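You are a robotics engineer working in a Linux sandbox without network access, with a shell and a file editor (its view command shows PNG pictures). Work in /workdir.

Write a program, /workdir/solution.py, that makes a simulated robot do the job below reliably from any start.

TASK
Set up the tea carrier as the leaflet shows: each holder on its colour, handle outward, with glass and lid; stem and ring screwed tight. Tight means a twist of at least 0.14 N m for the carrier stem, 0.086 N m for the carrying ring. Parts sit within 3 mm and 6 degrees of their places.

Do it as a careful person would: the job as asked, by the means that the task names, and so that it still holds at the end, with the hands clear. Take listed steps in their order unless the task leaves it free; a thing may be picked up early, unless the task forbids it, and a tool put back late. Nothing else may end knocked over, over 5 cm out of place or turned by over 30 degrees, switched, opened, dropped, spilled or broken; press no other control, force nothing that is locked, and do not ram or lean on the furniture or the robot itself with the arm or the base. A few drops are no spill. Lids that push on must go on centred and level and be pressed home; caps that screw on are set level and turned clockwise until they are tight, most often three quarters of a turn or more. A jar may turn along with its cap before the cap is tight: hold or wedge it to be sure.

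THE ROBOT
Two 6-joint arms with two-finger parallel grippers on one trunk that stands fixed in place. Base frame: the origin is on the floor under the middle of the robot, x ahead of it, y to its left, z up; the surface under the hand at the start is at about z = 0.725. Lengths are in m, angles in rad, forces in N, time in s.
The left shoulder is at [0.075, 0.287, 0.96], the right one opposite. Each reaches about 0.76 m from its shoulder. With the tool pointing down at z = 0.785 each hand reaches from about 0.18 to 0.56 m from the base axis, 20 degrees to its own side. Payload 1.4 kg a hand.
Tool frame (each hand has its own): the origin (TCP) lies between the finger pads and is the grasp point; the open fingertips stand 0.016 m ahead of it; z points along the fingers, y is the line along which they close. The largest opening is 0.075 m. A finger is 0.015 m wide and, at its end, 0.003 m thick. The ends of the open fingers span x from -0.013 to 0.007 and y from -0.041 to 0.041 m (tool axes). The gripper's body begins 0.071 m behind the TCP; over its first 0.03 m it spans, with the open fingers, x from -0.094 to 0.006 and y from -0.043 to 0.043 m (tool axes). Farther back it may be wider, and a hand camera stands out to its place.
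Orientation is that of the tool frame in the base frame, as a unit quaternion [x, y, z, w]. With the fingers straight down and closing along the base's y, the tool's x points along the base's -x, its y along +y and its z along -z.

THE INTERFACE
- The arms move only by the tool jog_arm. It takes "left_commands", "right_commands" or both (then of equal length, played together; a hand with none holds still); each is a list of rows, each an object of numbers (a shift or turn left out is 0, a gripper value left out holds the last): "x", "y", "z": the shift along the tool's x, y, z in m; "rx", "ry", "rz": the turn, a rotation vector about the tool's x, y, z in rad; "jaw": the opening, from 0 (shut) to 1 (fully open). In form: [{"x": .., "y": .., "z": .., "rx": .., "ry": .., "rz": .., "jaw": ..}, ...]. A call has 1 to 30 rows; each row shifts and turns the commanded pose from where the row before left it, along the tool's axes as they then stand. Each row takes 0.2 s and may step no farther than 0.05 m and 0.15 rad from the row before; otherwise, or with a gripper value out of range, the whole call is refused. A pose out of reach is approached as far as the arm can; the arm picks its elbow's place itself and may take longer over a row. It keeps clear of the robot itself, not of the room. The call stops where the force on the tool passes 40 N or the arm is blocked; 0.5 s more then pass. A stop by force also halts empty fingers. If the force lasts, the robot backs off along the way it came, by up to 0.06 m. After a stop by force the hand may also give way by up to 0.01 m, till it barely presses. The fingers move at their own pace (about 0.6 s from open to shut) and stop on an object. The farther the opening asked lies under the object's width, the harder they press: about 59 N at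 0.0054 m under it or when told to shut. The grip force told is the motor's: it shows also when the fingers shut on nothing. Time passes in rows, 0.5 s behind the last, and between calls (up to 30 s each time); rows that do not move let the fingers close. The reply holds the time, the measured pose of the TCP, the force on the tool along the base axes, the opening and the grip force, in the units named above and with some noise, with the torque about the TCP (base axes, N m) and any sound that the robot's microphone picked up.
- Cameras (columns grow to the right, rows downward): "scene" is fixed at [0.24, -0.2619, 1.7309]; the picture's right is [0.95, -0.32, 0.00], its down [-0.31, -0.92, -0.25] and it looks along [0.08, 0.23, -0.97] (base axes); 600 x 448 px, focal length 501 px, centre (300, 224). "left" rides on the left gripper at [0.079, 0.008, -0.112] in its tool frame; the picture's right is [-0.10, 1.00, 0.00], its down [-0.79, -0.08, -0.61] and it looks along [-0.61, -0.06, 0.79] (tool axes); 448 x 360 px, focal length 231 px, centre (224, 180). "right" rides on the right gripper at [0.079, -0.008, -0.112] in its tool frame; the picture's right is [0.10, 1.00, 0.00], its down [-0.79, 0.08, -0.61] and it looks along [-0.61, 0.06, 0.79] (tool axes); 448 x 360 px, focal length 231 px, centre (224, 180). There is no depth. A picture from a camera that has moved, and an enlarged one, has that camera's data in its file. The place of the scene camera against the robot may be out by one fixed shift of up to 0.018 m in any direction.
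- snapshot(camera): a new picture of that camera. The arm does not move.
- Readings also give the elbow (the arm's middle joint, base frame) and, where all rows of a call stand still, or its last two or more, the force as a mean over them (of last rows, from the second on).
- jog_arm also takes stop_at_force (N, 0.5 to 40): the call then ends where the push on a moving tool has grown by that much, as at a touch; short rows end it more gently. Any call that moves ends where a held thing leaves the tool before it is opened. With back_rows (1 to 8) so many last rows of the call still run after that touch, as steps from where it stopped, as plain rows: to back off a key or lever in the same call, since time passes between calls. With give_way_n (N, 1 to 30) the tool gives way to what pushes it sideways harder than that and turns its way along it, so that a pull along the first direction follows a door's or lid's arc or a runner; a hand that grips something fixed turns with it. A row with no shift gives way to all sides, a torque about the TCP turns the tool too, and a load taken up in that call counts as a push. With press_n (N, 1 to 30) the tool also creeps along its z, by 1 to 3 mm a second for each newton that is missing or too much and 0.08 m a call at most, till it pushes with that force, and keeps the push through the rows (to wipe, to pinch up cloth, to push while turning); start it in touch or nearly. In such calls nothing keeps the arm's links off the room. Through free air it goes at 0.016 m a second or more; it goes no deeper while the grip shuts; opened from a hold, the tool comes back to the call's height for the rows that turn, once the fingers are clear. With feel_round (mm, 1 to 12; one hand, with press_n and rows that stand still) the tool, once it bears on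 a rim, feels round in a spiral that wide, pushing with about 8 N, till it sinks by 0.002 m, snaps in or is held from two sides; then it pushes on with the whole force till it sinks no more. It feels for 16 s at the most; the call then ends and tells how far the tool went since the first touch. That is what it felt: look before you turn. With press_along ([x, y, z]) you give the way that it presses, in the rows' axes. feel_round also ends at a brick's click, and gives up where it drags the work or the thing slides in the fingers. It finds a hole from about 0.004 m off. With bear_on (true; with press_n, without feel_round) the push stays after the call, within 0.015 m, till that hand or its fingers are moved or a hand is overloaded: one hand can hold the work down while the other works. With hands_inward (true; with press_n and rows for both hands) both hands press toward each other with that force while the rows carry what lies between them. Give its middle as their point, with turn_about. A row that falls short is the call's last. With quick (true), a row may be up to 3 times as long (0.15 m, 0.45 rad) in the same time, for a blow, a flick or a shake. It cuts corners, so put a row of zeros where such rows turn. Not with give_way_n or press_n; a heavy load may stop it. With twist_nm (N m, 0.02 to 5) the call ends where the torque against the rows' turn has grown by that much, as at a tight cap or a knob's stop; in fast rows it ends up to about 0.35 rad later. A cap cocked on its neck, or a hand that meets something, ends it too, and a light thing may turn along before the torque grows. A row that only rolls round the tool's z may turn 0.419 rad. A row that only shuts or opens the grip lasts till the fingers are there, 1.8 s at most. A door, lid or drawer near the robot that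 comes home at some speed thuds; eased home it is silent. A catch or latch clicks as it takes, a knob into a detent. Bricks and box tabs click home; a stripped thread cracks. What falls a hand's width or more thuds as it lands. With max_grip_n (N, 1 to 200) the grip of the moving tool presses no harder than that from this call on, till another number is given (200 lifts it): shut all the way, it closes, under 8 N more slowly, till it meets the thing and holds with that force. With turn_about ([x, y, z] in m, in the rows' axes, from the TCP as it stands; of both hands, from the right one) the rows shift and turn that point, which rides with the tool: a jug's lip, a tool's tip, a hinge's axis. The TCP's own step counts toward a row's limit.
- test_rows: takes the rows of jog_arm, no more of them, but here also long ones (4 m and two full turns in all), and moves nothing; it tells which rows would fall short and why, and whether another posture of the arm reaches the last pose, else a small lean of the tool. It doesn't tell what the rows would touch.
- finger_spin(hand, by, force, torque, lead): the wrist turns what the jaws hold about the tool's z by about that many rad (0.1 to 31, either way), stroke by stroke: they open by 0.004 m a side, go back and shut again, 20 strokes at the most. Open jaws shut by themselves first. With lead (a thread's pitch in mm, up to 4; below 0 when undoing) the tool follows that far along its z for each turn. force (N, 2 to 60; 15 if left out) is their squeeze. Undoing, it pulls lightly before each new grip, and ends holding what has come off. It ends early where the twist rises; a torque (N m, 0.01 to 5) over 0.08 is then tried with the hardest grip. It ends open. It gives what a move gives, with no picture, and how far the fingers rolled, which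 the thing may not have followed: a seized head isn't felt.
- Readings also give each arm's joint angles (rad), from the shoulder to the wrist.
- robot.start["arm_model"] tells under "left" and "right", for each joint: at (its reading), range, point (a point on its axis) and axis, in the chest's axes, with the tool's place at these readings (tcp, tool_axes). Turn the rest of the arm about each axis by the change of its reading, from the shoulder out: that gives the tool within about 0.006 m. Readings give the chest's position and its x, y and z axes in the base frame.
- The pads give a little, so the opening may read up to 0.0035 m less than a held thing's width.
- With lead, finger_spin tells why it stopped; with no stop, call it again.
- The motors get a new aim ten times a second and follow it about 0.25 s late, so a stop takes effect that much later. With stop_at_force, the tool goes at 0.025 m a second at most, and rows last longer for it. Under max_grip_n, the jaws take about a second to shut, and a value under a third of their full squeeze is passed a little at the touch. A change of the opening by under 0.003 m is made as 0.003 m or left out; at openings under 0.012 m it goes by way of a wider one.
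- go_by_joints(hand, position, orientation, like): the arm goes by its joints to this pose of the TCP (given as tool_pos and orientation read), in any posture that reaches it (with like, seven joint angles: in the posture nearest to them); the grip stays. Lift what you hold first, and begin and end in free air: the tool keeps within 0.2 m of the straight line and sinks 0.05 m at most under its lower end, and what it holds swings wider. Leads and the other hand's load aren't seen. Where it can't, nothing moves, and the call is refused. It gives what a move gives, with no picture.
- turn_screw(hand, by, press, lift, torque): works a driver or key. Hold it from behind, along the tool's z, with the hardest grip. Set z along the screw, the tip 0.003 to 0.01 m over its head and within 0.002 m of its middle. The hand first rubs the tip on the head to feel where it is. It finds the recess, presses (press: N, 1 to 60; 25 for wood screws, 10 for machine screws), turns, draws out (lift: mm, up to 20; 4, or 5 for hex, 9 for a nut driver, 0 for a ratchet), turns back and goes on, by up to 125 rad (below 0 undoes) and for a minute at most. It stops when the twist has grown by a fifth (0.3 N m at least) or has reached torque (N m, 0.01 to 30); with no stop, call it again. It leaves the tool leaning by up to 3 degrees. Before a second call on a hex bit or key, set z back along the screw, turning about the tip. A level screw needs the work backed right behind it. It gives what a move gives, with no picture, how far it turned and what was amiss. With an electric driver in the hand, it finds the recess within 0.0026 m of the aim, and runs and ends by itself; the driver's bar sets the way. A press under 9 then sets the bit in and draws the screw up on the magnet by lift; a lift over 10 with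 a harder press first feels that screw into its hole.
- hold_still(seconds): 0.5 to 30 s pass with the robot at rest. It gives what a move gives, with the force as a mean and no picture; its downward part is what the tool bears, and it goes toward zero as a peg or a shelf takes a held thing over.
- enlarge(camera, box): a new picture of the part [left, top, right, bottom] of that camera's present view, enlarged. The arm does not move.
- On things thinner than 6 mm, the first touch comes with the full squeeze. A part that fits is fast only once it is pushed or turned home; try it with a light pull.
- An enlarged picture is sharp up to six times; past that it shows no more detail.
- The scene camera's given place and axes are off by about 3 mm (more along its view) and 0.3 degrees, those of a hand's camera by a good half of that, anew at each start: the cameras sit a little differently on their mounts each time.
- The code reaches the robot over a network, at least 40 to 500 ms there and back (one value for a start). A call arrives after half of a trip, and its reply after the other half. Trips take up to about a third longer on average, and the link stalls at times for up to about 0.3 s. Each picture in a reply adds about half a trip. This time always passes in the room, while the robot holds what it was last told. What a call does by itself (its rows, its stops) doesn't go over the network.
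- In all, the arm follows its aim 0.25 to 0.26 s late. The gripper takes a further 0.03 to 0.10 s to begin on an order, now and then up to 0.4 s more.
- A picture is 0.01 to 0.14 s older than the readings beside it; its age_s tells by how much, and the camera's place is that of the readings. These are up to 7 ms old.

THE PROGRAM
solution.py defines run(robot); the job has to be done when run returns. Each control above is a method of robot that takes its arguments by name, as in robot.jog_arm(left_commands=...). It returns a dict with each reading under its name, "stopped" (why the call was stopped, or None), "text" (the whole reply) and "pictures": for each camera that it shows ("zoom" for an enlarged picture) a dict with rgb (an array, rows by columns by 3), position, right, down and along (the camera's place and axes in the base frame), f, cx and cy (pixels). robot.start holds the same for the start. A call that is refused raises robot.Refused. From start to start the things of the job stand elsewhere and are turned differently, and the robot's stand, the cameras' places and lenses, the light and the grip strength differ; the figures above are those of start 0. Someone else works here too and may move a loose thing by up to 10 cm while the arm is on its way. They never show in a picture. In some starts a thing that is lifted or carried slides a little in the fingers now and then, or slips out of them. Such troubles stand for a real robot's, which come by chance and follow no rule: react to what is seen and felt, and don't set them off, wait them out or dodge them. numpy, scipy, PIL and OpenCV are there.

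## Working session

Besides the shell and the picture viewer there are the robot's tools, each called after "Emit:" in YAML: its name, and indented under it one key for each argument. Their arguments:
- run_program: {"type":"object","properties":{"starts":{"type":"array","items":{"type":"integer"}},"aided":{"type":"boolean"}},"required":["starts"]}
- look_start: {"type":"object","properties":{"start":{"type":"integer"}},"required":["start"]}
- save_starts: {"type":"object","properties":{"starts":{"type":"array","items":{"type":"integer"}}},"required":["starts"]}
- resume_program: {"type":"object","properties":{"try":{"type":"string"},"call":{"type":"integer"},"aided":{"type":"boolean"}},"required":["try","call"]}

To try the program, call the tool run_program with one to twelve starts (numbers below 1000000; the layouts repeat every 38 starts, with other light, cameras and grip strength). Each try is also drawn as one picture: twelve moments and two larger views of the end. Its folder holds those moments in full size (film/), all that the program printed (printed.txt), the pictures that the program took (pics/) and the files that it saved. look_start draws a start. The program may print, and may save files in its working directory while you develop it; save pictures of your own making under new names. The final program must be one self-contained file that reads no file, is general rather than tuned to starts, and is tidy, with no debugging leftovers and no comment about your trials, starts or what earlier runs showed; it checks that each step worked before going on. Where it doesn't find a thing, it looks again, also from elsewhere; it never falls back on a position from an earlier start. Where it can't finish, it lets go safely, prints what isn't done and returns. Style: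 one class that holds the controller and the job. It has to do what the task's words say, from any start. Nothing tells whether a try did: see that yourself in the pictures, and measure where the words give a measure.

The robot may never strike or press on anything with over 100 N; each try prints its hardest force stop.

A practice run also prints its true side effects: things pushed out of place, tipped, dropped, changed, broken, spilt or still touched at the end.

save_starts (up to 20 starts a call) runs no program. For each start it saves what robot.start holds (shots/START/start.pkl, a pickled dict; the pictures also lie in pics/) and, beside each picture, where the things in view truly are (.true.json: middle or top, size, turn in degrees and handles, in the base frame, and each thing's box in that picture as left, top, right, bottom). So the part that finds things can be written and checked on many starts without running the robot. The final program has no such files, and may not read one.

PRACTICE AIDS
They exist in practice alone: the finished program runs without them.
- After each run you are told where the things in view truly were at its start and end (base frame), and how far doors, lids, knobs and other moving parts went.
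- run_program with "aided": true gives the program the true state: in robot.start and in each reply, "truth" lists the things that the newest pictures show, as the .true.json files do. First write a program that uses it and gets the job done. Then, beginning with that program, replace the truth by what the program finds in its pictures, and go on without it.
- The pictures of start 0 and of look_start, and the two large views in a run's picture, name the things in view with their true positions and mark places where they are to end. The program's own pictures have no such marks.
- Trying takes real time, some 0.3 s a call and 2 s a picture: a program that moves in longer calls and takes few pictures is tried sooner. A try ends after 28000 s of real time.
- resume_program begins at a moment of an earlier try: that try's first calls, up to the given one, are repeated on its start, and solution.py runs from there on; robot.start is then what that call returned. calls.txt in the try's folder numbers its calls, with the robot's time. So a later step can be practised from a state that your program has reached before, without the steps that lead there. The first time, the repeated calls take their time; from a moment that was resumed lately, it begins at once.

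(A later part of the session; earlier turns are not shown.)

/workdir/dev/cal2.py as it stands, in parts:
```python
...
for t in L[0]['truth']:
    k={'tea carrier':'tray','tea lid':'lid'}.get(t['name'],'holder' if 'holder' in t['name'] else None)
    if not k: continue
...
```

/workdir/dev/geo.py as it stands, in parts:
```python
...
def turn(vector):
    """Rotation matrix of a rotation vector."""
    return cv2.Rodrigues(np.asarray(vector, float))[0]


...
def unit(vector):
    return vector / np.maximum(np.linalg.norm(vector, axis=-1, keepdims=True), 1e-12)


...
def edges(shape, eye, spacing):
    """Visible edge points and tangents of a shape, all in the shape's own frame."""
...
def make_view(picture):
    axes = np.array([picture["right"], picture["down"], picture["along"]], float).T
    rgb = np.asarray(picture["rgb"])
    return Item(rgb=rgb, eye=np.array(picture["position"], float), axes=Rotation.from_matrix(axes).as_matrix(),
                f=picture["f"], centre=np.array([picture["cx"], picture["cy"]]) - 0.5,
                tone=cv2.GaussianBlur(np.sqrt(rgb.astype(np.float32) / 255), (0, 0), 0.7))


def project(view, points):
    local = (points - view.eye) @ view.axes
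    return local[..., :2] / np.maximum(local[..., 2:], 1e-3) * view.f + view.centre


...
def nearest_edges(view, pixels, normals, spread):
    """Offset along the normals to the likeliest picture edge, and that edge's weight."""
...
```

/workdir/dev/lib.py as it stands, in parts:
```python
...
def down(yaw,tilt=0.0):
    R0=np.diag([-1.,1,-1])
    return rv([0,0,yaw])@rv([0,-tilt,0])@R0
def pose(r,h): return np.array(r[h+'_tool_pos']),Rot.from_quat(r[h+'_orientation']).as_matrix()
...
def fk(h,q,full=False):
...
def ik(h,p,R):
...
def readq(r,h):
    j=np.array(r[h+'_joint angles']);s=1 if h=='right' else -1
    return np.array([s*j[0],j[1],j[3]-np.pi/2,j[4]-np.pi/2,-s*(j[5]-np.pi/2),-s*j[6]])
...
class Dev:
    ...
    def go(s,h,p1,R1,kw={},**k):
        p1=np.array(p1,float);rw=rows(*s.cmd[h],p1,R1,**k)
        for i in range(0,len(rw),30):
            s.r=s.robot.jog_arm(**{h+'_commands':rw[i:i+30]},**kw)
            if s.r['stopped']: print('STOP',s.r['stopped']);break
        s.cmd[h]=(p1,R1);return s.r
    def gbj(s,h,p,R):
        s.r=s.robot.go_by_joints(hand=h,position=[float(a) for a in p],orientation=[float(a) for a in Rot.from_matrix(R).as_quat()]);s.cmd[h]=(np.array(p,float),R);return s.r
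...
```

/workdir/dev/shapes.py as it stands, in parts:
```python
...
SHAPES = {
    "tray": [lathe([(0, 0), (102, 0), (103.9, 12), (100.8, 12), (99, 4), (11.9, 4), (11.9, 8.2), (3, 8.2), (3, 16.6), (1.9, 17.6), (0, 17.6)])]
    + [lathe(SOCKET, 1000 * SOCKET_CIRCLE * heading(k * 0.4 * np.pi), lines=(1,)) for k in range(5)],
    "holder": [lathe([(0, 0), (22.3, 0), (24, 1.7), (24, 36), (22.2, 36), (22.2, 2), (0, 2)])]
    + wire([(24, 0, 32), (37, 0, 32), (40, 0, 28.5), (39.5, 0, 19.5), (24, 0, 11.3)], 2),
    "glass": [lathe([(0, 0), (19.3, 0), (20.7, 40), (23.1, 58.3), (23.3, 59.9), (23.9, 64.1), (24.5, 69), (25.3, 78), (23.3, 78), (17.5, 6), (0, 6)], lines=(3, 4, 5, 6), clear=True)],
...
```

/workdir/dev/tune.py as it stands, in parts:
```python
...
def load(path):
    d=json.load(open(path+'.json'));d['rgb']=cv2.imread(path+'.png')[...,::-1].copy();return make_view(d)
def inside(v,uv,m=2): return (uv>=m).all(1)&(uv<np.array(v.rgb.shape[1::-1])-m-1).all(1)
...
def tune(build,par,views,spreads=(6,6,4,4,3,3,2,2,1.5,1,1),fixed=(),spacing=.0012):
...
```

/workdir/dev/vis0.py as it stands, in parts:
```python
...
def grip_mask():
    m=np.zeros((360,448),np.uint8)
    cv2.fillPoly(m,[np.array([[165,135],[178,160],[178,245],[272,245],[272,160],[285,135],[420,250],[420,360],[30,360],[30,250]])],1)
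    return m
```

```bash
cd /workdir/dev; cat > cal4.py <<'E'
import sys
from tune import *
from lib import *
from vis0 import grip_mask
L=pickle.load(open(sys.argv[1],'rb'));GM=grip_mask();things=[]
for t in L[0]['truth']:
    k={'tea carrier':'tray','tea lid':'lid'}.get(t['name'],'holder' if 'holder' in t['name'] else None)
    if not k: continue
    R=turn(np.radians(t['yaw']-(90 if k=='tray' else 0))*UP);things.append([k,np.array(t['centre'][:2]+[.725])-(R[:,0]*.0087 if k=='holder' else 0),R])
def grav(h,q):
    p,R,P,A=fk(h,q,True)
    cs=[(1,(P[1]+P[2])/2,1.4),(2,(P[2]+P[3])/2,1.0),(3,(P[3]+P[4])/2,.45),(4,P[4],.4),(5,p+R@[-.044,0,-.09],.7)]
    return np.array([sum(m*9.8*A[j]@np.cross(c-P[j],[0,0,-1]) for k,c,m in cs if k>=j) for j in range(6)])
def observe(v,s):
    O=[]
    for j,(k,p,R) in enumerate(things):
        d=np.linalg.norm(p-v.eye);u=project(v,p)
        if (abs(u-v.centre)>[330,290]).any() or d>.5: continue
        P,Tn=edges(SHAPES[k][:1] if k=='holder' else SHAPES[k],(v.eye-p)@R,d/v.f*4);X=P@R.T+p;uv=project(v,X);n=unit(project(v,X+1e-4*Tn@R.T)-uv)[:,::-1]*[-1,1]
        m=inside(v,uv);ui=((uv[m]-v.centre)*231.3/v.f+[223.5,179.5]).round().astype(int).clip(0,[447,359]);m[m]=GM[ui[:,1],ui[:,0]]==0
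        if m.sum()<10: continue
        dd,w=nearest_edges(v,uv[m],n[m],s);O.append((X[m],n[m],dd,w/np.sqrt(1+(dd/s)**2)))
    X,n,d,w=[np.concatenate(a) for a in zip(*O)]
    l=(X-v.eye)@v.axes;g=(np.c_[n,-(n*l[:,:2]).sum(1)/l[:,2]]*v.f/l[:,2:])@v.axes.T
    J=-np.c_[g,np.cross(X-v.eye,g)]*w[:,None]/1.5
    return J.T@J,J.T@(d*w/1.5),np.median(abs(d))
for h in ['right','left']:
  V=[];prev=None
  for e in L[1:]:
    if e['cam']!=h: continue
    v=make_view(e['pic']);v.C0,v.R0=v.eye.copy(),v.axes.copy();v.q=readq(e['r'],h);v.g=grav(h,v.q);v.Rt=pose(e['r'],h)[1]
    v.mv=np.zeros(6) if prev is None else np.clip((v.q-prev)/.01,-1,1);prev=v.q;v.n=np.zeros(6);V.append(v)
  for use in sys.argv[2:]:
    x=np.zeros(36);x[:6]=np.radians({'right':[-1.5,.5,0,1.4,2.7,3.2],'left':[-.6,1.2,-1,1.7,3.2,-1.3]}[h])
    sd=np.r_[[.05]*6,[.01 if 'g' in use else 1e-6]*6,[.005 if 'b' in use else 1e-6]*6,[.005 if 't' in use else 1e-6]*6,[.0015]*3,[.003]*3,[.005 if 'w' in use else .0005]*3,[.005 if 'w' in use else .001]*3]
    sn=np.radians([.15]*6)
    for v in V: v.n[:]=0
    for it,s in enumerate((4,3,3,2,2,1.5,1.5,1,1,1,1,1)):
        H=np.diag(1/sd**2);b=-x/sd**2;res=[]
        for v in V:
            F=np.hstack([np.eye(6),np.diag(v.g),np.diag(v.mv),np.diag(np.tanh(v.g/.05))])
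            p0,R0=fk(h,v.q);p1,R1,P,A=fk(h,v.q+F@x[:24]+v.n,True);Q=R1@R0.T
            v.eye=p1+Q@(v.C0-p0)+R1@x[24:27];v.axes=turn(R1@x[27:30])@Q@v.R0
            o=v.eye-[.4,0,.73];v.eye=v.eye+x[30:33]+np.cross(x[33:36],o);v.axes=turn(x[33:36])@v.axes
            Jq=np.vstack([np.cross(A,v.eye-P).T,A.T]);W=np.eye(6);W[:3,3:]=np.cross(np.eye(3),o).T
            Jx=np.hstack([Jq@F,np.kron(np.eye(2),R1),W])
            Hv,bv,r=observe(v,s);res.append(r)
            k=1 if it>3 else .3
            v.Hn=np.linalg.inv(Jq.T@Hv@Jq+np.diag(1/(k*sn)**2));v.bn=Jq.T@bv-v.n/(k*sn)**2;v.B=Jq.T@Hv@Jx
            H+=Jx.T@Hv@Jx-v.B.T@v.Hn@v.B;b+=Jx.T@bv-v.B.T@v.Hn@v.bn;v.Jq=Jq
        dx=np.linalg.solve(H,b);x+=dx
        for v in V: v.n+=v.Hn@(v.bn-v.B@dx)
    N=np.array([v.n for v in V]);E=np.array([v.Jq@v.n for v in V])
    print(h,use,'res',np.mean(res).round(3),'joint noise',np.degrees(N.std(0)),'mm',E[:,:3].std(0)*1e3,'deg',np.degrees(E[:,3:].std(0)))
    print('   off',np.degrees(x[:6]),'g',np.degrees(x[6:12]),'b',np.degrees(x[12:18]),'t',np.degrees(x[18:24]),'\n   c',x[24:27]*1e3,np.degrees(x[27:30]),'w',x[30:33]*1e3,np.degrees(x[33:36]))
E
time python3 cal4.py ../runs/006_start10/log.pkl n gw gbtw
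```

```text
right n res 0.578 joint noise [0.13 0.05 0.1  0.12 0.09 0.08] mm [0.52 0.88 0.46] deg [0.17 0.17 0.15]
   off [-1.88  0.59 -0.18  1.85  3.06  3.67] g [ 0. -0.  0.  0. -0. -0.] b [-0. -0.  0. -0.  0.  0.] t [ 0.  0. -0.  0. -0. -0.] 
   c [ 1.81 -0.7   1.  ] [-0.08 -0.06  0.  ] w [ 2.81  0.46 -0.22] [-0.05  0.02  0.16]
right gw res 0.573 joint noise [0.09 0.04 0.03 0.06 0.05 0.05] mm [0.31 0.54 0.26] deg [0.07 0.07 0.13]
   off [-1.37 -0.79  0.27  2.18  3.51  3.11] g [0.   0.06 0.04 0.57 0.04 0.  ] b [-0. -0.  0. -0. -0.  0.] t [ 0. -0.  0.  0.  0.  0.] 
   c [ 1.95 -0.85  0.07] [-0.   -0.12  0.01] w [10.71 -1.47 -3.54] [-0.24 -0.5   0.2 ]
right gbtw res 0.572 joint noise [0.07 0.04 0.03 0.05 0.04 0.06] mm [0.28 0.42 0.25] deg [0.06 0.06 0.1 ]
   off [-1.36 -0.46 -0.27  2.17  3.51  3.11] g [ 0.    0.06  0.11  0.15 -0.03  0.  ] b [-0.11 -0.04  0.   -0.04 -0.03 -0.01] t [ 0.   -0.   -0.    0.1   0.01  0.  ] 
   c [ 1.92 -0.92 -0.2 ] [-0.01 -0.12  0.01] w [10.23 -1.82 -2.81] [-0.22 -0.53  0.2 ]
left n res 0.617 joint noise [0.15 0.08 0.08 0.08 0.12 0.07] mm [0.78 0.89 0.62] deg [0.17 0.12 0.16]
   off [-0.6   1.35 -1.17  1.8   3.14 -1.21] g [ 0.  0.  0.  0. -0. -0.] b [-0. -0.  0. -0.  0.  0.] t [ 0.  0. -0.  0. -0. -0.] 
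   c [ 2.15  0.42 -1.05] [ 0.06 -0.18 -0.01] w [ 2.13 -1.4   0.32] [ 0.15 -0.03 -0.04]
left gw res 0.615 joint noise [0.1  0.04 0.02 0.04 0.07 0.04] mm [0.44 0.59 0.31] deg [0.07 0.06 0.12]
   off [-0.7   0.38  0.3   1.63  2.52 -0.88] g [ 0.    0.06 -0.09  0.55 -0.21  0.  ] b [-0. -0.  0. -0.  0.  0.] t [0. 0. 0. 0. 0. 0.] 
   c [ 2.26  0.22 -0.97] [ 0.   -0.24  0.  ] w [ 9.85 -2.34  2.66] [ 0.25 -0.91 -0.14]
left gbtw res 0.615 joint noise [0.05 0.04 0.02 0.04 0.05 0.04] mm [0.29 0.29 0.31] deg [0.06 0.05 0.07]
   off [-0.66  0.53  0.07  1.61  2.55 -0.94] g [ 0.    0.06 -0.07  0.41 -0.26 -0.  ] b [-0.13 -0.01  0.04  0.   -0.01  0.01] t [ 0.    0.01  0.    0.07  0.04 -0.  ] 
   c [ 2.26  0.19 -1.01] [ 0.02 -0.25  0.  ] w [ 9.09 -2.34  3.14] [ 0.23 -0.89 -0.12]
real	0m46.652s
user	0m46.531s
sys	0m0.142s
```

```bash
cd /workdir
cat > solution.py <<'E'
import sys,os,time,pickle
sys.path.insert(0,'/workdir/dev')
from lib import *
def run(robot):
    d=Dev(robot);out=[]
    d.go('left',[0.25,0.45,1.0],down(0.4))
    h='right'
    for p,R in [([0.40,-0.1,0.86],down(0.5,0.1)),([0.55,-0.1,0.93],down(0.5,0.6))]:
        d.go(h,[p[0],p[1],0.95],R);d.go(h,p,R,extra=2)
        q0=ik(h,np.array(p),R);seq=[]
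        for a in list(np.arange(0.15,1.3,.15))+list(np.arange(1.05,-1.3,-.15))+list(np.arange(-1.05,0.7,.15))+[.6,.6,-.6,.6,-.6,2,-2,2,0]:
            q=q0+np.radians(a)*np.array([1,1,-1,1,1,1]);r=d.go(h,*fk(h,q),extra=1)
            seq.append((a,np.degrees(ik(h,*pose(r,h))-q0)*[1,1,-1,1,1,1],np.degrees(readq(r,h)-q0)*[1,1,-1,1,1,1],r[h+'_wrist_force']))
        out.append(seq)
    pickle.dump(out,open('log.pkl','wb'))
E
```

```text
(no output)
```

Emit:
run_program:
  starts: [10]

```text
start 10: the program ran to its end; ended at 102 s after 95 calls; force stops 0; side effects: none; picture: runs/008_start10/film.png
truly, at the start (base frame, m): tea carrier middle [0.412, -0.039, 0.734], turned -92.0 degrees; red glass holder middle [0.414, 0.109, 0.743], turned 178.0 degrees; small tea glass middle [0.259, -0.145, 0.764], turned 171.0 degrees; tea lid middle [0.6, 0.144, 0.738], turned -75.0 degrees; yellow glass holder middle [0.313, 0.223, 0.743], turned 41.0 degrees; small tea glass middle [0.365, -0.221, 0.764], turned -84.0 degrees; tea lid middle [0.58, 0.058, 0.738], turned -85.0 degrees; green glass holder middle [0.316, 0.125, 0.743], turned -102.0 degrees; small tea glass middle [0.468, -0.207, 0.764], turned 77.0 degrees; tea lid middle [0.571, -0.12, 0.738], turned -76.0 degrees; blue glass holder middle [0.504, 0.14, 0.743], turned -180.0 degrees; small tea glass middle [0.336, -0.304, 0.764], turned 152.0 degrees; tea lid middle [0.556, -0.205, 0.738], turned 119.0 degrees; white glass holder middle [0.404, 0.22, 0.743], turned 59.0 degrees; small tea glass middle [0.42, -0.292, 0.764], turned 0.0 degrees; tea lid middle [0.746, -0.298, 0.738], turned -108.0 degrees
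truly, at the end (base frame, m): tea carrier middle [0.412, -0.039, 0.734], turned -92.0 degrees; red glass holder middle [0.414, 0.109, 0.743], turned 178.0 degrees; small tea glass middle [0.259, -0.145, 0.764], turned 171.0 degrees; tea lid middle [0.6, 0.144, 0.738], turned -75.0 degrees; yellow glass holder middle [0.313, 0.223, 0.743], turned 41.0 degrees; small tea glass middle [0.365, -0.221, 0.764], turned -84.0 degrees; tea lid middle [0.58, 0.058, 0.738], turned -85.0 degrees; green glass holder middle [0.316, 0.125, 0.743], turned -102.0 degrees; small tea glass middle [0.468, -0.207, 0.764], turned 77.0 degrees; tea lid middle [0.571, -0.12, 0.738], turned -76.0 degrees; blue glass holder middle [0.504, 0.14, 0.743], turned -180.0 degrees; small tea glass middle [0.336, -0.304, 0.764], turned 152.0 degrees; tea lid middle [0.556, -0.205, 0.738], turned 119.0 degrees; white glass holder middle [0.404, 0.22, 0.743], turned 59.0 degrees; small tea glass middle [0.42, -0.292, 0.764], turned 0.0 degrees; tea lid middle [0.746, -0.298, 0.738], turned -108.0 degrees
```

```bash
cd /workdir; python3 - <<'E'
import pickle,glob,numpy as np
np.set_printoptions(precision=2,suppress=True,linewidth=200,sign=' ',floatmode='fixed')
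A,B=pickle.load(open(sorted(glob.glob('runs/*_start10/log.pkl'))[-1],'rb'))
for a,b in zip(A,B): print('%5.2f'%a[0],a[1],b[1])
E
```

```text
 0.15 [ 0.24 -0.20 -0.12 -0.11  0.01  0.10] [ 0.13 -0.66 -0.44  0.03 -0.05  0.09]
 0.30 [ 0.27 -0.08 -0.05 -0.05  0.04  0.07] [ 0.11 -0.15  0.01  0.30  0.43  0.32]
 0.45 [ 0.42  0.04  0.09  0.04  0.19  0.39] [ 0.24 -0.24 -0.32 -0.22  0.41  0.48]
 0.60 [ 0.38  0.06  0.12  0.10  0.45  0.52] [ 0.40  0.28  0.35  0.52  0.45  0.53]
 0.75 [ 0.67  0.46  0.45  0.37  0.54  0.70] [ 0.57  0.59  0.75  0.72  0.54  0.58]
 0.90 [ 0.66  0.49  0.50  0.54  0.83  0.81] [ 0.71  0.63  0.68  0.59  0.68  0.77]
 1.05 [ 0.81  0.76  0.80  0.68  0.86  0.80] [ 0.75  0.73  0.85  0.87  1.14  1.06]
 1.20 [ 1.08  1.21  1.23  1.08  1.09  1.11] [ 0.89  0.82  0.94  0.88  1.09  1.05]
 1.05 [ 1.02  1.23  1.27  1.09  1.10  1.06] [ 0.65  0.94  1.11  1.06  1.07  1.07]
 0.90 [ 0.88  1.25  1.31  1.14  0.99  0.95] [ 0.72  0.94  1.17  1.09  1.17  1.09]
 0.75 [ 0.74  1.11  0.72  0.59  0.96  0.87] [ 0.68  0.90  0.95  0.95  0.87  0.84]
 0.60 [ 0.64  1.07  0.66  0.57  0.96  0.94] [ 0.64  0.67 -0.04  0.08  0.60  0.73]
 0.45 [ 0.50  1.05  0.61  0.49  0.71  0.76] [ 0.51  0.76  0.12  0.20  0.52  0.73]
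 0.30 [ 0.46  1.07  0.65  0.53  0.59  0.55] [ 0.41  0.68  0.08 -0.12  0.43  0.50]
 0.15 [ 0.52  0.64  0.18  0.19  0.02  0.40] [ 0.19  0.62  0.04 -0.08  0.41  0.61]
-0.00 [ 0.18  0.50  0.05 -0.06  0.06  0.05] [ 0.14  0.55  0.10 -0.05  0.14  0.50]
-0.15 [-0.04  0.43  0.01 -0.00 -0.04  0.02] [-0.01  0.22 -0.38 -0.43  0.03  0.07]
-0.30 [-0.19  0.14 -0.16 -0.11 -0.10 -0.05] [-0.19  0.26 -0.24 -0.18 -0.15  0.05]
-0.45 [-0.39  0.12 -0.15 -0.12 -0.35 -0.20] [-0.41 -0.04 -0.41 -0.43 -0.12 -0.34]
-0.60 [-0.48  0.02 -0.29 -0.35 -0.54 -0.57] [-0.49 -0.06 -0.53 -0.47 -0.33 -0.33]
-0.75 [-0.58 -0.12 -0.37 -0.37 -0.68 -0.69] [-0.67 -0.20 -0.32 -0.35 -0.64 -0.65]
-0.90 [-0.70 -0.15 -0.45 -0.41 -0.67 -0.56] [-0.78 -0.36 -0.48 -0.55 -0.89 -0.70]
-1.05 [-0.84 -0.38 -0.82 -0.90 -1.13 -0.87] [-0.96 -0.74 -1.17 -1.00 -0.87 -0.76]
-1.20 [-1.11 -0.73 -1.13 -1.11 -1.08 -0.96] [-1.06 -0.84 -1.18 -1.07 -1.42 -0.99]
-1.05 [-1.08 -0.89 -1.43 -1.39 -1.00 -1.00] [-0.95 -0.69 -1.07 -0.88 -1.28 -0.91]
-0.90 [-0.96 -0.76 -1.00 -0.84 -1.05 -1.01] [-1.08 -0.83 -0.96 -0.94 -0.65 -0.84]
-0.75 [-0.85 -0.81 -1.03 -0.96 -0.97 -0.75] [-1.10 -0.82 -0.99 -0.98 -0.64 -0.82]
-0.60 [-0.68 -0.70 -0.62 -0.58 -0.84 -0.82] [-0.86 -0.81 -0.87 -0.89 -0.67 -0.68]
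-0.45 [-0.66 -0.54 -0.45 -0.40 -0.66 -0.61] [-0.68 -0.59 -0.51 -0.40 -0.45 -0.33]
-0.30 [-0.61 -0.52 -0.35 -0.27 -0.40 -0.44] [-0.51 -0.63 -0.71 -0.34 -0.37 -0.39]
-0.15 [-0.44 -0.43 -0.30 -0.18 -0.38 -0.50] [-0.30 -0.56 -0.60 -0.43 -0.43 -0.33]
 0.00 [-0.29 -0.42 -0.24 -0.09 -0.10  0.05] [-0.36 -0.31 -0.17 -0.05  0.19  0.01]
 0.15 [-0.10 -0.43 -0.28 -0.04  0.03  0.08] [-0.11 -0.20 -0.03 -0.04  0.13  0.04]
 0.30 [ 0.03 -0.32 -0.28 -0.08  0.16  0.08] [ 0.16 -0.00  0.23  0.38  0.15  0.24]
 0.45 [ 0.16 -0.17  0.01  0.17  0.19  0.18] [ 0.37  0.06  0.16  0.21  0.22  0.27]
 0.60 [ 0.25  0.18  0.41  0.49  0.52  0.43] [ 0.45  0.09  0.19  0.41  0.48  0.35]
 0.60 [ 0.25  0.17  0.42  0.51  0.52  0.43] [ 0.45  0.09  0.19  0.41  0.48  0.35]
 0.60 [ 0.26  0.18  0.44  0.52  0.52  0.42] [ 0.45  0.09  0.19  0.41  0.48  0.35]
-0.60 [-0.59 -0.17 -0.56 -0.49 -0.29 -0.11] [-0.47 -0.14 -0.62 -0.70 -0.41 -0.08]
 0.60 [ 0.25  0.37  0.80  0.72  0.41  0.54] [ 0.34  0.32  0.58  0.61  0.33  0.51]
-0.60 [-0.50  0.06 -0.35 -0.37 -0.37 -0.20] [-0.36 -0.06 -0.24 -0.21 -0.36 -0.31]
 2.00 [ 1.77  1.60  2.03  1.88  1.81  2.07] [ 1.71  1.31  1.39  1.54  1.94  1.99]
-2.00 [-2.06 -1.17 -1.47 -1.77 -1.76 -1.71] [-1.92 -1.69 -2.38 -2.17 -1.91 -1.93]
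 2.00 [ 1.78  1.93  2.09  1.92  1.54  1.82] [ 1.98  1.31  1.20  1.28  1.62  2.03]
 0.00 [ 0.21  0.76  0.46  0.26 -0.12  0.25] [ 0.14  0.62 -0.03 -0.16  0.17  0.13]
```

```bash
cd /workdir; cat > solution.py <<'E'
import sys,os,time,pickle
sys.path.insert(0,'/workdir/dev')
from lib import *
def run(robot):
    d=Dev(robot);out={}
    d.go('left',[0.25,0.45,1.0],down(0.4))
    h='right';p=np.array([0.40,-0.1,0.93]);R=down(0.5,0.1)
    def trial(name,n,step,**k):
        d.go(h,p+[0,0,.03],R);d.go(h,p,R,extra=2,step=.005);q=p.copy();seq=[]
        for i in range(n):
            q=q+[0,0,-step]
            if name=='gbj': r=d.gbj(h,q,R)
            else: r=d.go(h,q,R,**k)
            seq.append(np.r_[(pose(r,h)[0]-q)*1000,np.degrees(Rot.from_matrix(pose(r,h)[1]@R.T).as_rotvec()),r['t'],r[h+'_wrist_force']])
        out[name]=np.array(seq)
    trial('0.05mm',14,.00005);trial('0.3mm',14,.0003);trial('1mm',14,.001);trial('5mm in 10',12,.005,step_=0) if 0 else None
    d2=d.go
    def slow(h,q,R,**k): return d2(h,q,R,step=.0005,**k)
    d.go=lambda h,q,R,**k: slow(h,q,R) if not k and abs(q[2]-d.cmd[h][0][2])<.006 else d2(h,q,R,**k)
    trial('5mm slow',12,.005);d.go=d2
    trial('5mm',12,.005);trial('gbj',14,.001);trial('force',14,.002,kw=dict(stop_at_force=10))
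    pickle.dump(out,open('log.pkl','wb'))
E
```

```text
(no output)
```

Emit:
run_program:
  starts: [10]

```text
start 10: the program ran to its end; ended at 129 s after 109 calls; force stops 0; side effects: none; picture: runs/009_start10/film.png
truly, at the start (base frame, m): tea carrier middle [0.412, -0.039, 0.734], turned -92.0 degrees; red glass holder middle [0.414, 0.109, 0.743], turned 178.0 degrees; small tea glass middle [0.259, -0.145, 0.764], turned 171.0 degrees; tea lid middle [0.6, 0.144, 0.738], turned -75.0 degrees; yellow glass holder middle [0.313, 0.223, 0.743], turned 41.0 degrees; small tea glass middle [0.365, -0.221, 0.764], turned -84.0 degrees; tea lid middle [0.58, 0.058, 0.738], turned -85.0 degrees; green glass holder middle [0.316, 0.125, 0.743], turned -102.0 degrees; small tea glass middle [0.468, -0.207, 0.764], turned 77.0 degrees; tea lid middle [0.571, -0.12, 0.738], turned -76.0 degrees; blue glass holder middle [0.504, 0.14, 0.743], turned -180.0 degrees; small tea glass middle [0.336, -0.304, 0.764], turned 152.0 degrees; tea lid middle [0.556, -0.205, 0.738], turned 119.0 degrees; white glass holder middle [0.404, 0.22, 0.743], turned 59.0 degrees; small tea glass middle [0.42, -0.292, 0.764], turned 0.0 degrees; tea lid middle [0.746, -0.298, 0.738], turned -108.0 degrees
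truly, at the end (base frame, m): tea carrier middle [0.412, -0.039, 0.734], turned -92.0 degrees; red glass holder middle [0.414, 0.109, 0.743], turned 178.0 degrees; small tea glass middle [0.259, -0.145, 0.764], turned 171.0 degrees; tea lid middle [0.6, 0.144, 0.738], turned -75.0 degrees; yellow glass holder middle [0.313, 0.223, 0.743], turned 41.0 degrees; small tea glass middle [0.365, -0.221, 0.764], turned -84.0 degrees; tea lid middle [0.58, 0.058, 0.738], turned -85.0 degrees; green glass holder middle [0.316, 0.125, 0.743], turned -102.0 degrees; small tea glass middle [0.468, -0.207, 0.764], turned 77.0 degrees; tea lid middle [0.571, -0.12, 0.738], turned -76.0 degrees; blue glass holder middle [0.504, 0.14, 0.743], turned -180.0 degrees; tea lid middle [0.556, -0.205, 0.738], turned 119.0 degrees; white glass holder middle [0.404, 0.22, 0.743], turned 59.0 degrees; small tea glass middle [0.42, -0.292, 0.764], turned 0.0 degrees; tea lid middle [0.746, -0.298, 0.738], turned -108.0 degrees; carrier sugar bowl middle [0.499, 0.229, 0.74], turned 88.0 degrees
```

```bash
cd /workdir; python3 - <<'E'
import pickle,glob,numpy as np
np.set_printoptions(precision=1,suppress=True,linewidth=200,sign=' ',floatmode='fixed')
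O=pickle.load(open(sorted(glob.glob('runs/*_start10/log.pkl'))[-1],'rb'))
for k,a in O.items():
    print(k,'dt',np.diff(a[:,6]).mean().round(2),'rot sd',a[:,3:6].std(0).round(2).tolist());print(a[:,:3].T)
E
```

```text
0.05mm dt 0.83 rot sd [0.02, 0.06, 0.04]
[[-0.4 -0.4 -0.4 -0.4 -0.4 -0.5 -0.5 -0.5 -0.5 -0.5 -0.5 -0.5 -0.5 -0.6]
 [ 0.5  0.5  0.5  0.5  0.5  0.5  0.5  0.5  0.5  0.5  0.5  0.5  0.5  0.5]
 [ 2.5  2.5  2.5  2.6  2.5  2.6  2.6  2.7  2.6  2.7  2.7  2.8  2.7  2.8]]
0.3mm dt 0.82 rot sd [0.06, 0.04, 0.0]
[[ 0.3  0.3 -0.2  0.0  0.0  0.0 -0.1 -0.1 -0.1  0.4  0.3  0.1  0.1  0.1]
 [ 0.4  0.4  0.3  0.3  0.6  0.6  0.6  0.6  0.6 -0.8 -0.3 -0.1 -0.1 -0.1]
 [ 3.4  3.6  2.1  2.1  0.9  1.3  1.6  1.9  2.2  1.6  1.5  1.5  1.7  2.0]]
1mm dt 0.82 rot sd [0.02, 0.08, 0.06]
[[ 0.7  0.7  1.6  0.6  1.8  1.3  1.2  1.5  1.3  1.5  1.5  0.7  0.7  1.0]
 [ 0.9  0.9  1.0  1.2  0.4  0.7  0.6  1.3  0.8  1.7  0.0  0.8  0.8  1.1]
 [ 1.7  2.8  3.1  2.2  2.0  1.5  2.4  2.9  2.3  2.2  1.2  1.9  2.2  2.9]]
5mm slow dt 2.83 rot sd [0.03, 0.1, 0.06]
[[ 1.2  1.9  2.9  2.3  4.3  4.4  4.9  5.8  5.9  6.0  7.1  7.5]
 [ 1.5  1.7  1.8  1.9  2.9  2.3  3.5  3.4  3.4  4.0  4.7  4.2]
 [ 1.5  0.7  2.3  0.4  1.3 -0.7 -0.7 -0.9 -0.8 -1.9 -1.4 -3.3]]
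5mm dt 0.83 rot sd [0.16, 0.18, 0.04]
[[ 7.3  7.2  6.8  6.5  7.3  7.6  7.4  6.4  7.2  7.7  7.6  8.1]
 [ 4.3  4.1  3.5  4.1  4.4  4.7  4.9  4.2  4.4  4.4  4.8  4.7]
 [-6.0 -6.3 -6.2 -5.2 -3.0 -2.7 -2.4 -4.3 -3.4 -3.2 -4.4 -3.7]]
gbj dt 0.85 rot sd [0.06, 0.11, 0.04]
[[ 0.0 -0.6 -0.5  0.0  0.1 -0.1 -0.2 -0.4 -0.6  0.2  0.1 -0.2 -0.6 -0.1]
 [-0.2 -0.3 -0.1  0.0  0.5  0.2  0.4  0.1  0.3  0.2  0.4  0.4  0.2  0.1]
 [-1.9 -2.5 -1.2 -1.1 -0.9 -0.7 -0.7 -0.8 -0.9 -0.2 -0.4 -0.6 -0.5  0.3]]
force dt 0.85 rot sd [0.08, 0.14, 0.07]
[[ 0.5  0.0 -0.2 -0.2 -0.2  0.0  0.5  0.6  0.9  0.7  0.6  0.3  0.5  0.2]
 [ 0.7  0.1  0.3  0.4  0.6  0.4  0.6  0.6  1.1  0.5  0.2 -0.1  0.5  0.3]
 [ 1.4  0.4  0.7  0.6  0.4  1.3  2.6  1.4  2.0  2.6  2.3  1.7  2.6  2.6]]
```

```bash
cd /workdir; ls; ls dev runs; cat solution.py
```

```text
dev
pics
runs
shots
solution.py
start0
dev:
__pycache__
cal0.py
cal1.py
cal2.py
cal3.py
cal4.py
geo.py
lib.py
m.png
m2.png
mont.py
shapes.py
t1.py
t2.py
t3.py
tune.py
vis0.py

runs:
002_start1
003_start2
004_start2
005_start9
006_start10
007_start9
008_start10
009_start10
import sys,os,time,pickle
sys.path.insert(0,'/workdir/dev')
from lib import *
def run(robot):
    d=Dev(robot);out={}
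    d.go('left',[0.25,0.45,1.0],down(0.4))
    h='right';p=np.array([0.40,-0.1,0.93]);R=down(0.5,0.1)
    def trial(name,n,step,**k):
        d.go(h,p+[0,0,.03],R);d.go(h,p,R,extra=2,step=.005);q=p.copy();seq=[]
        for i in range(n):
            q=q+[0,0,-step]
            if name=='gbj': r=d.gbj(h,q,R)
            else: r=d.go(h,q,R,**k)
            seq.append(np.r_[(pose(r,h)[0]-q)*1000,np.degrees(Rot.from_matrix(pose(r,h)[1]@R.T).as_rotvec()),r['t'],r[h+'_wrist_force']])
        out[name]=np.array(seq)
    trial('0.05mm',14,.00005);trial('0.3mm',14,.0003);trial('1mm',14,.001);trial('5mm in 10',12,.005,step_=0) if 0 else None
    d2=d.go
    def slow(h,q,R,**k): return d2(h,q,R,step=.0005,**k)
    d.go=lambda h,q,R,**k: slow(h,q,R) if not k and abs(q[2]-d.cmd[h][0][2])<.006 else d2(h,q,R,**k)
    trial('5mm slow',12,.005);d.go=d2
    trial('5mm',12,.005);trial('gbj',14,.001);trial('force',14,.002,kw=dict(stop_at_force=10))
    pickle.dump(out,open('log.pkl','wb'))
```

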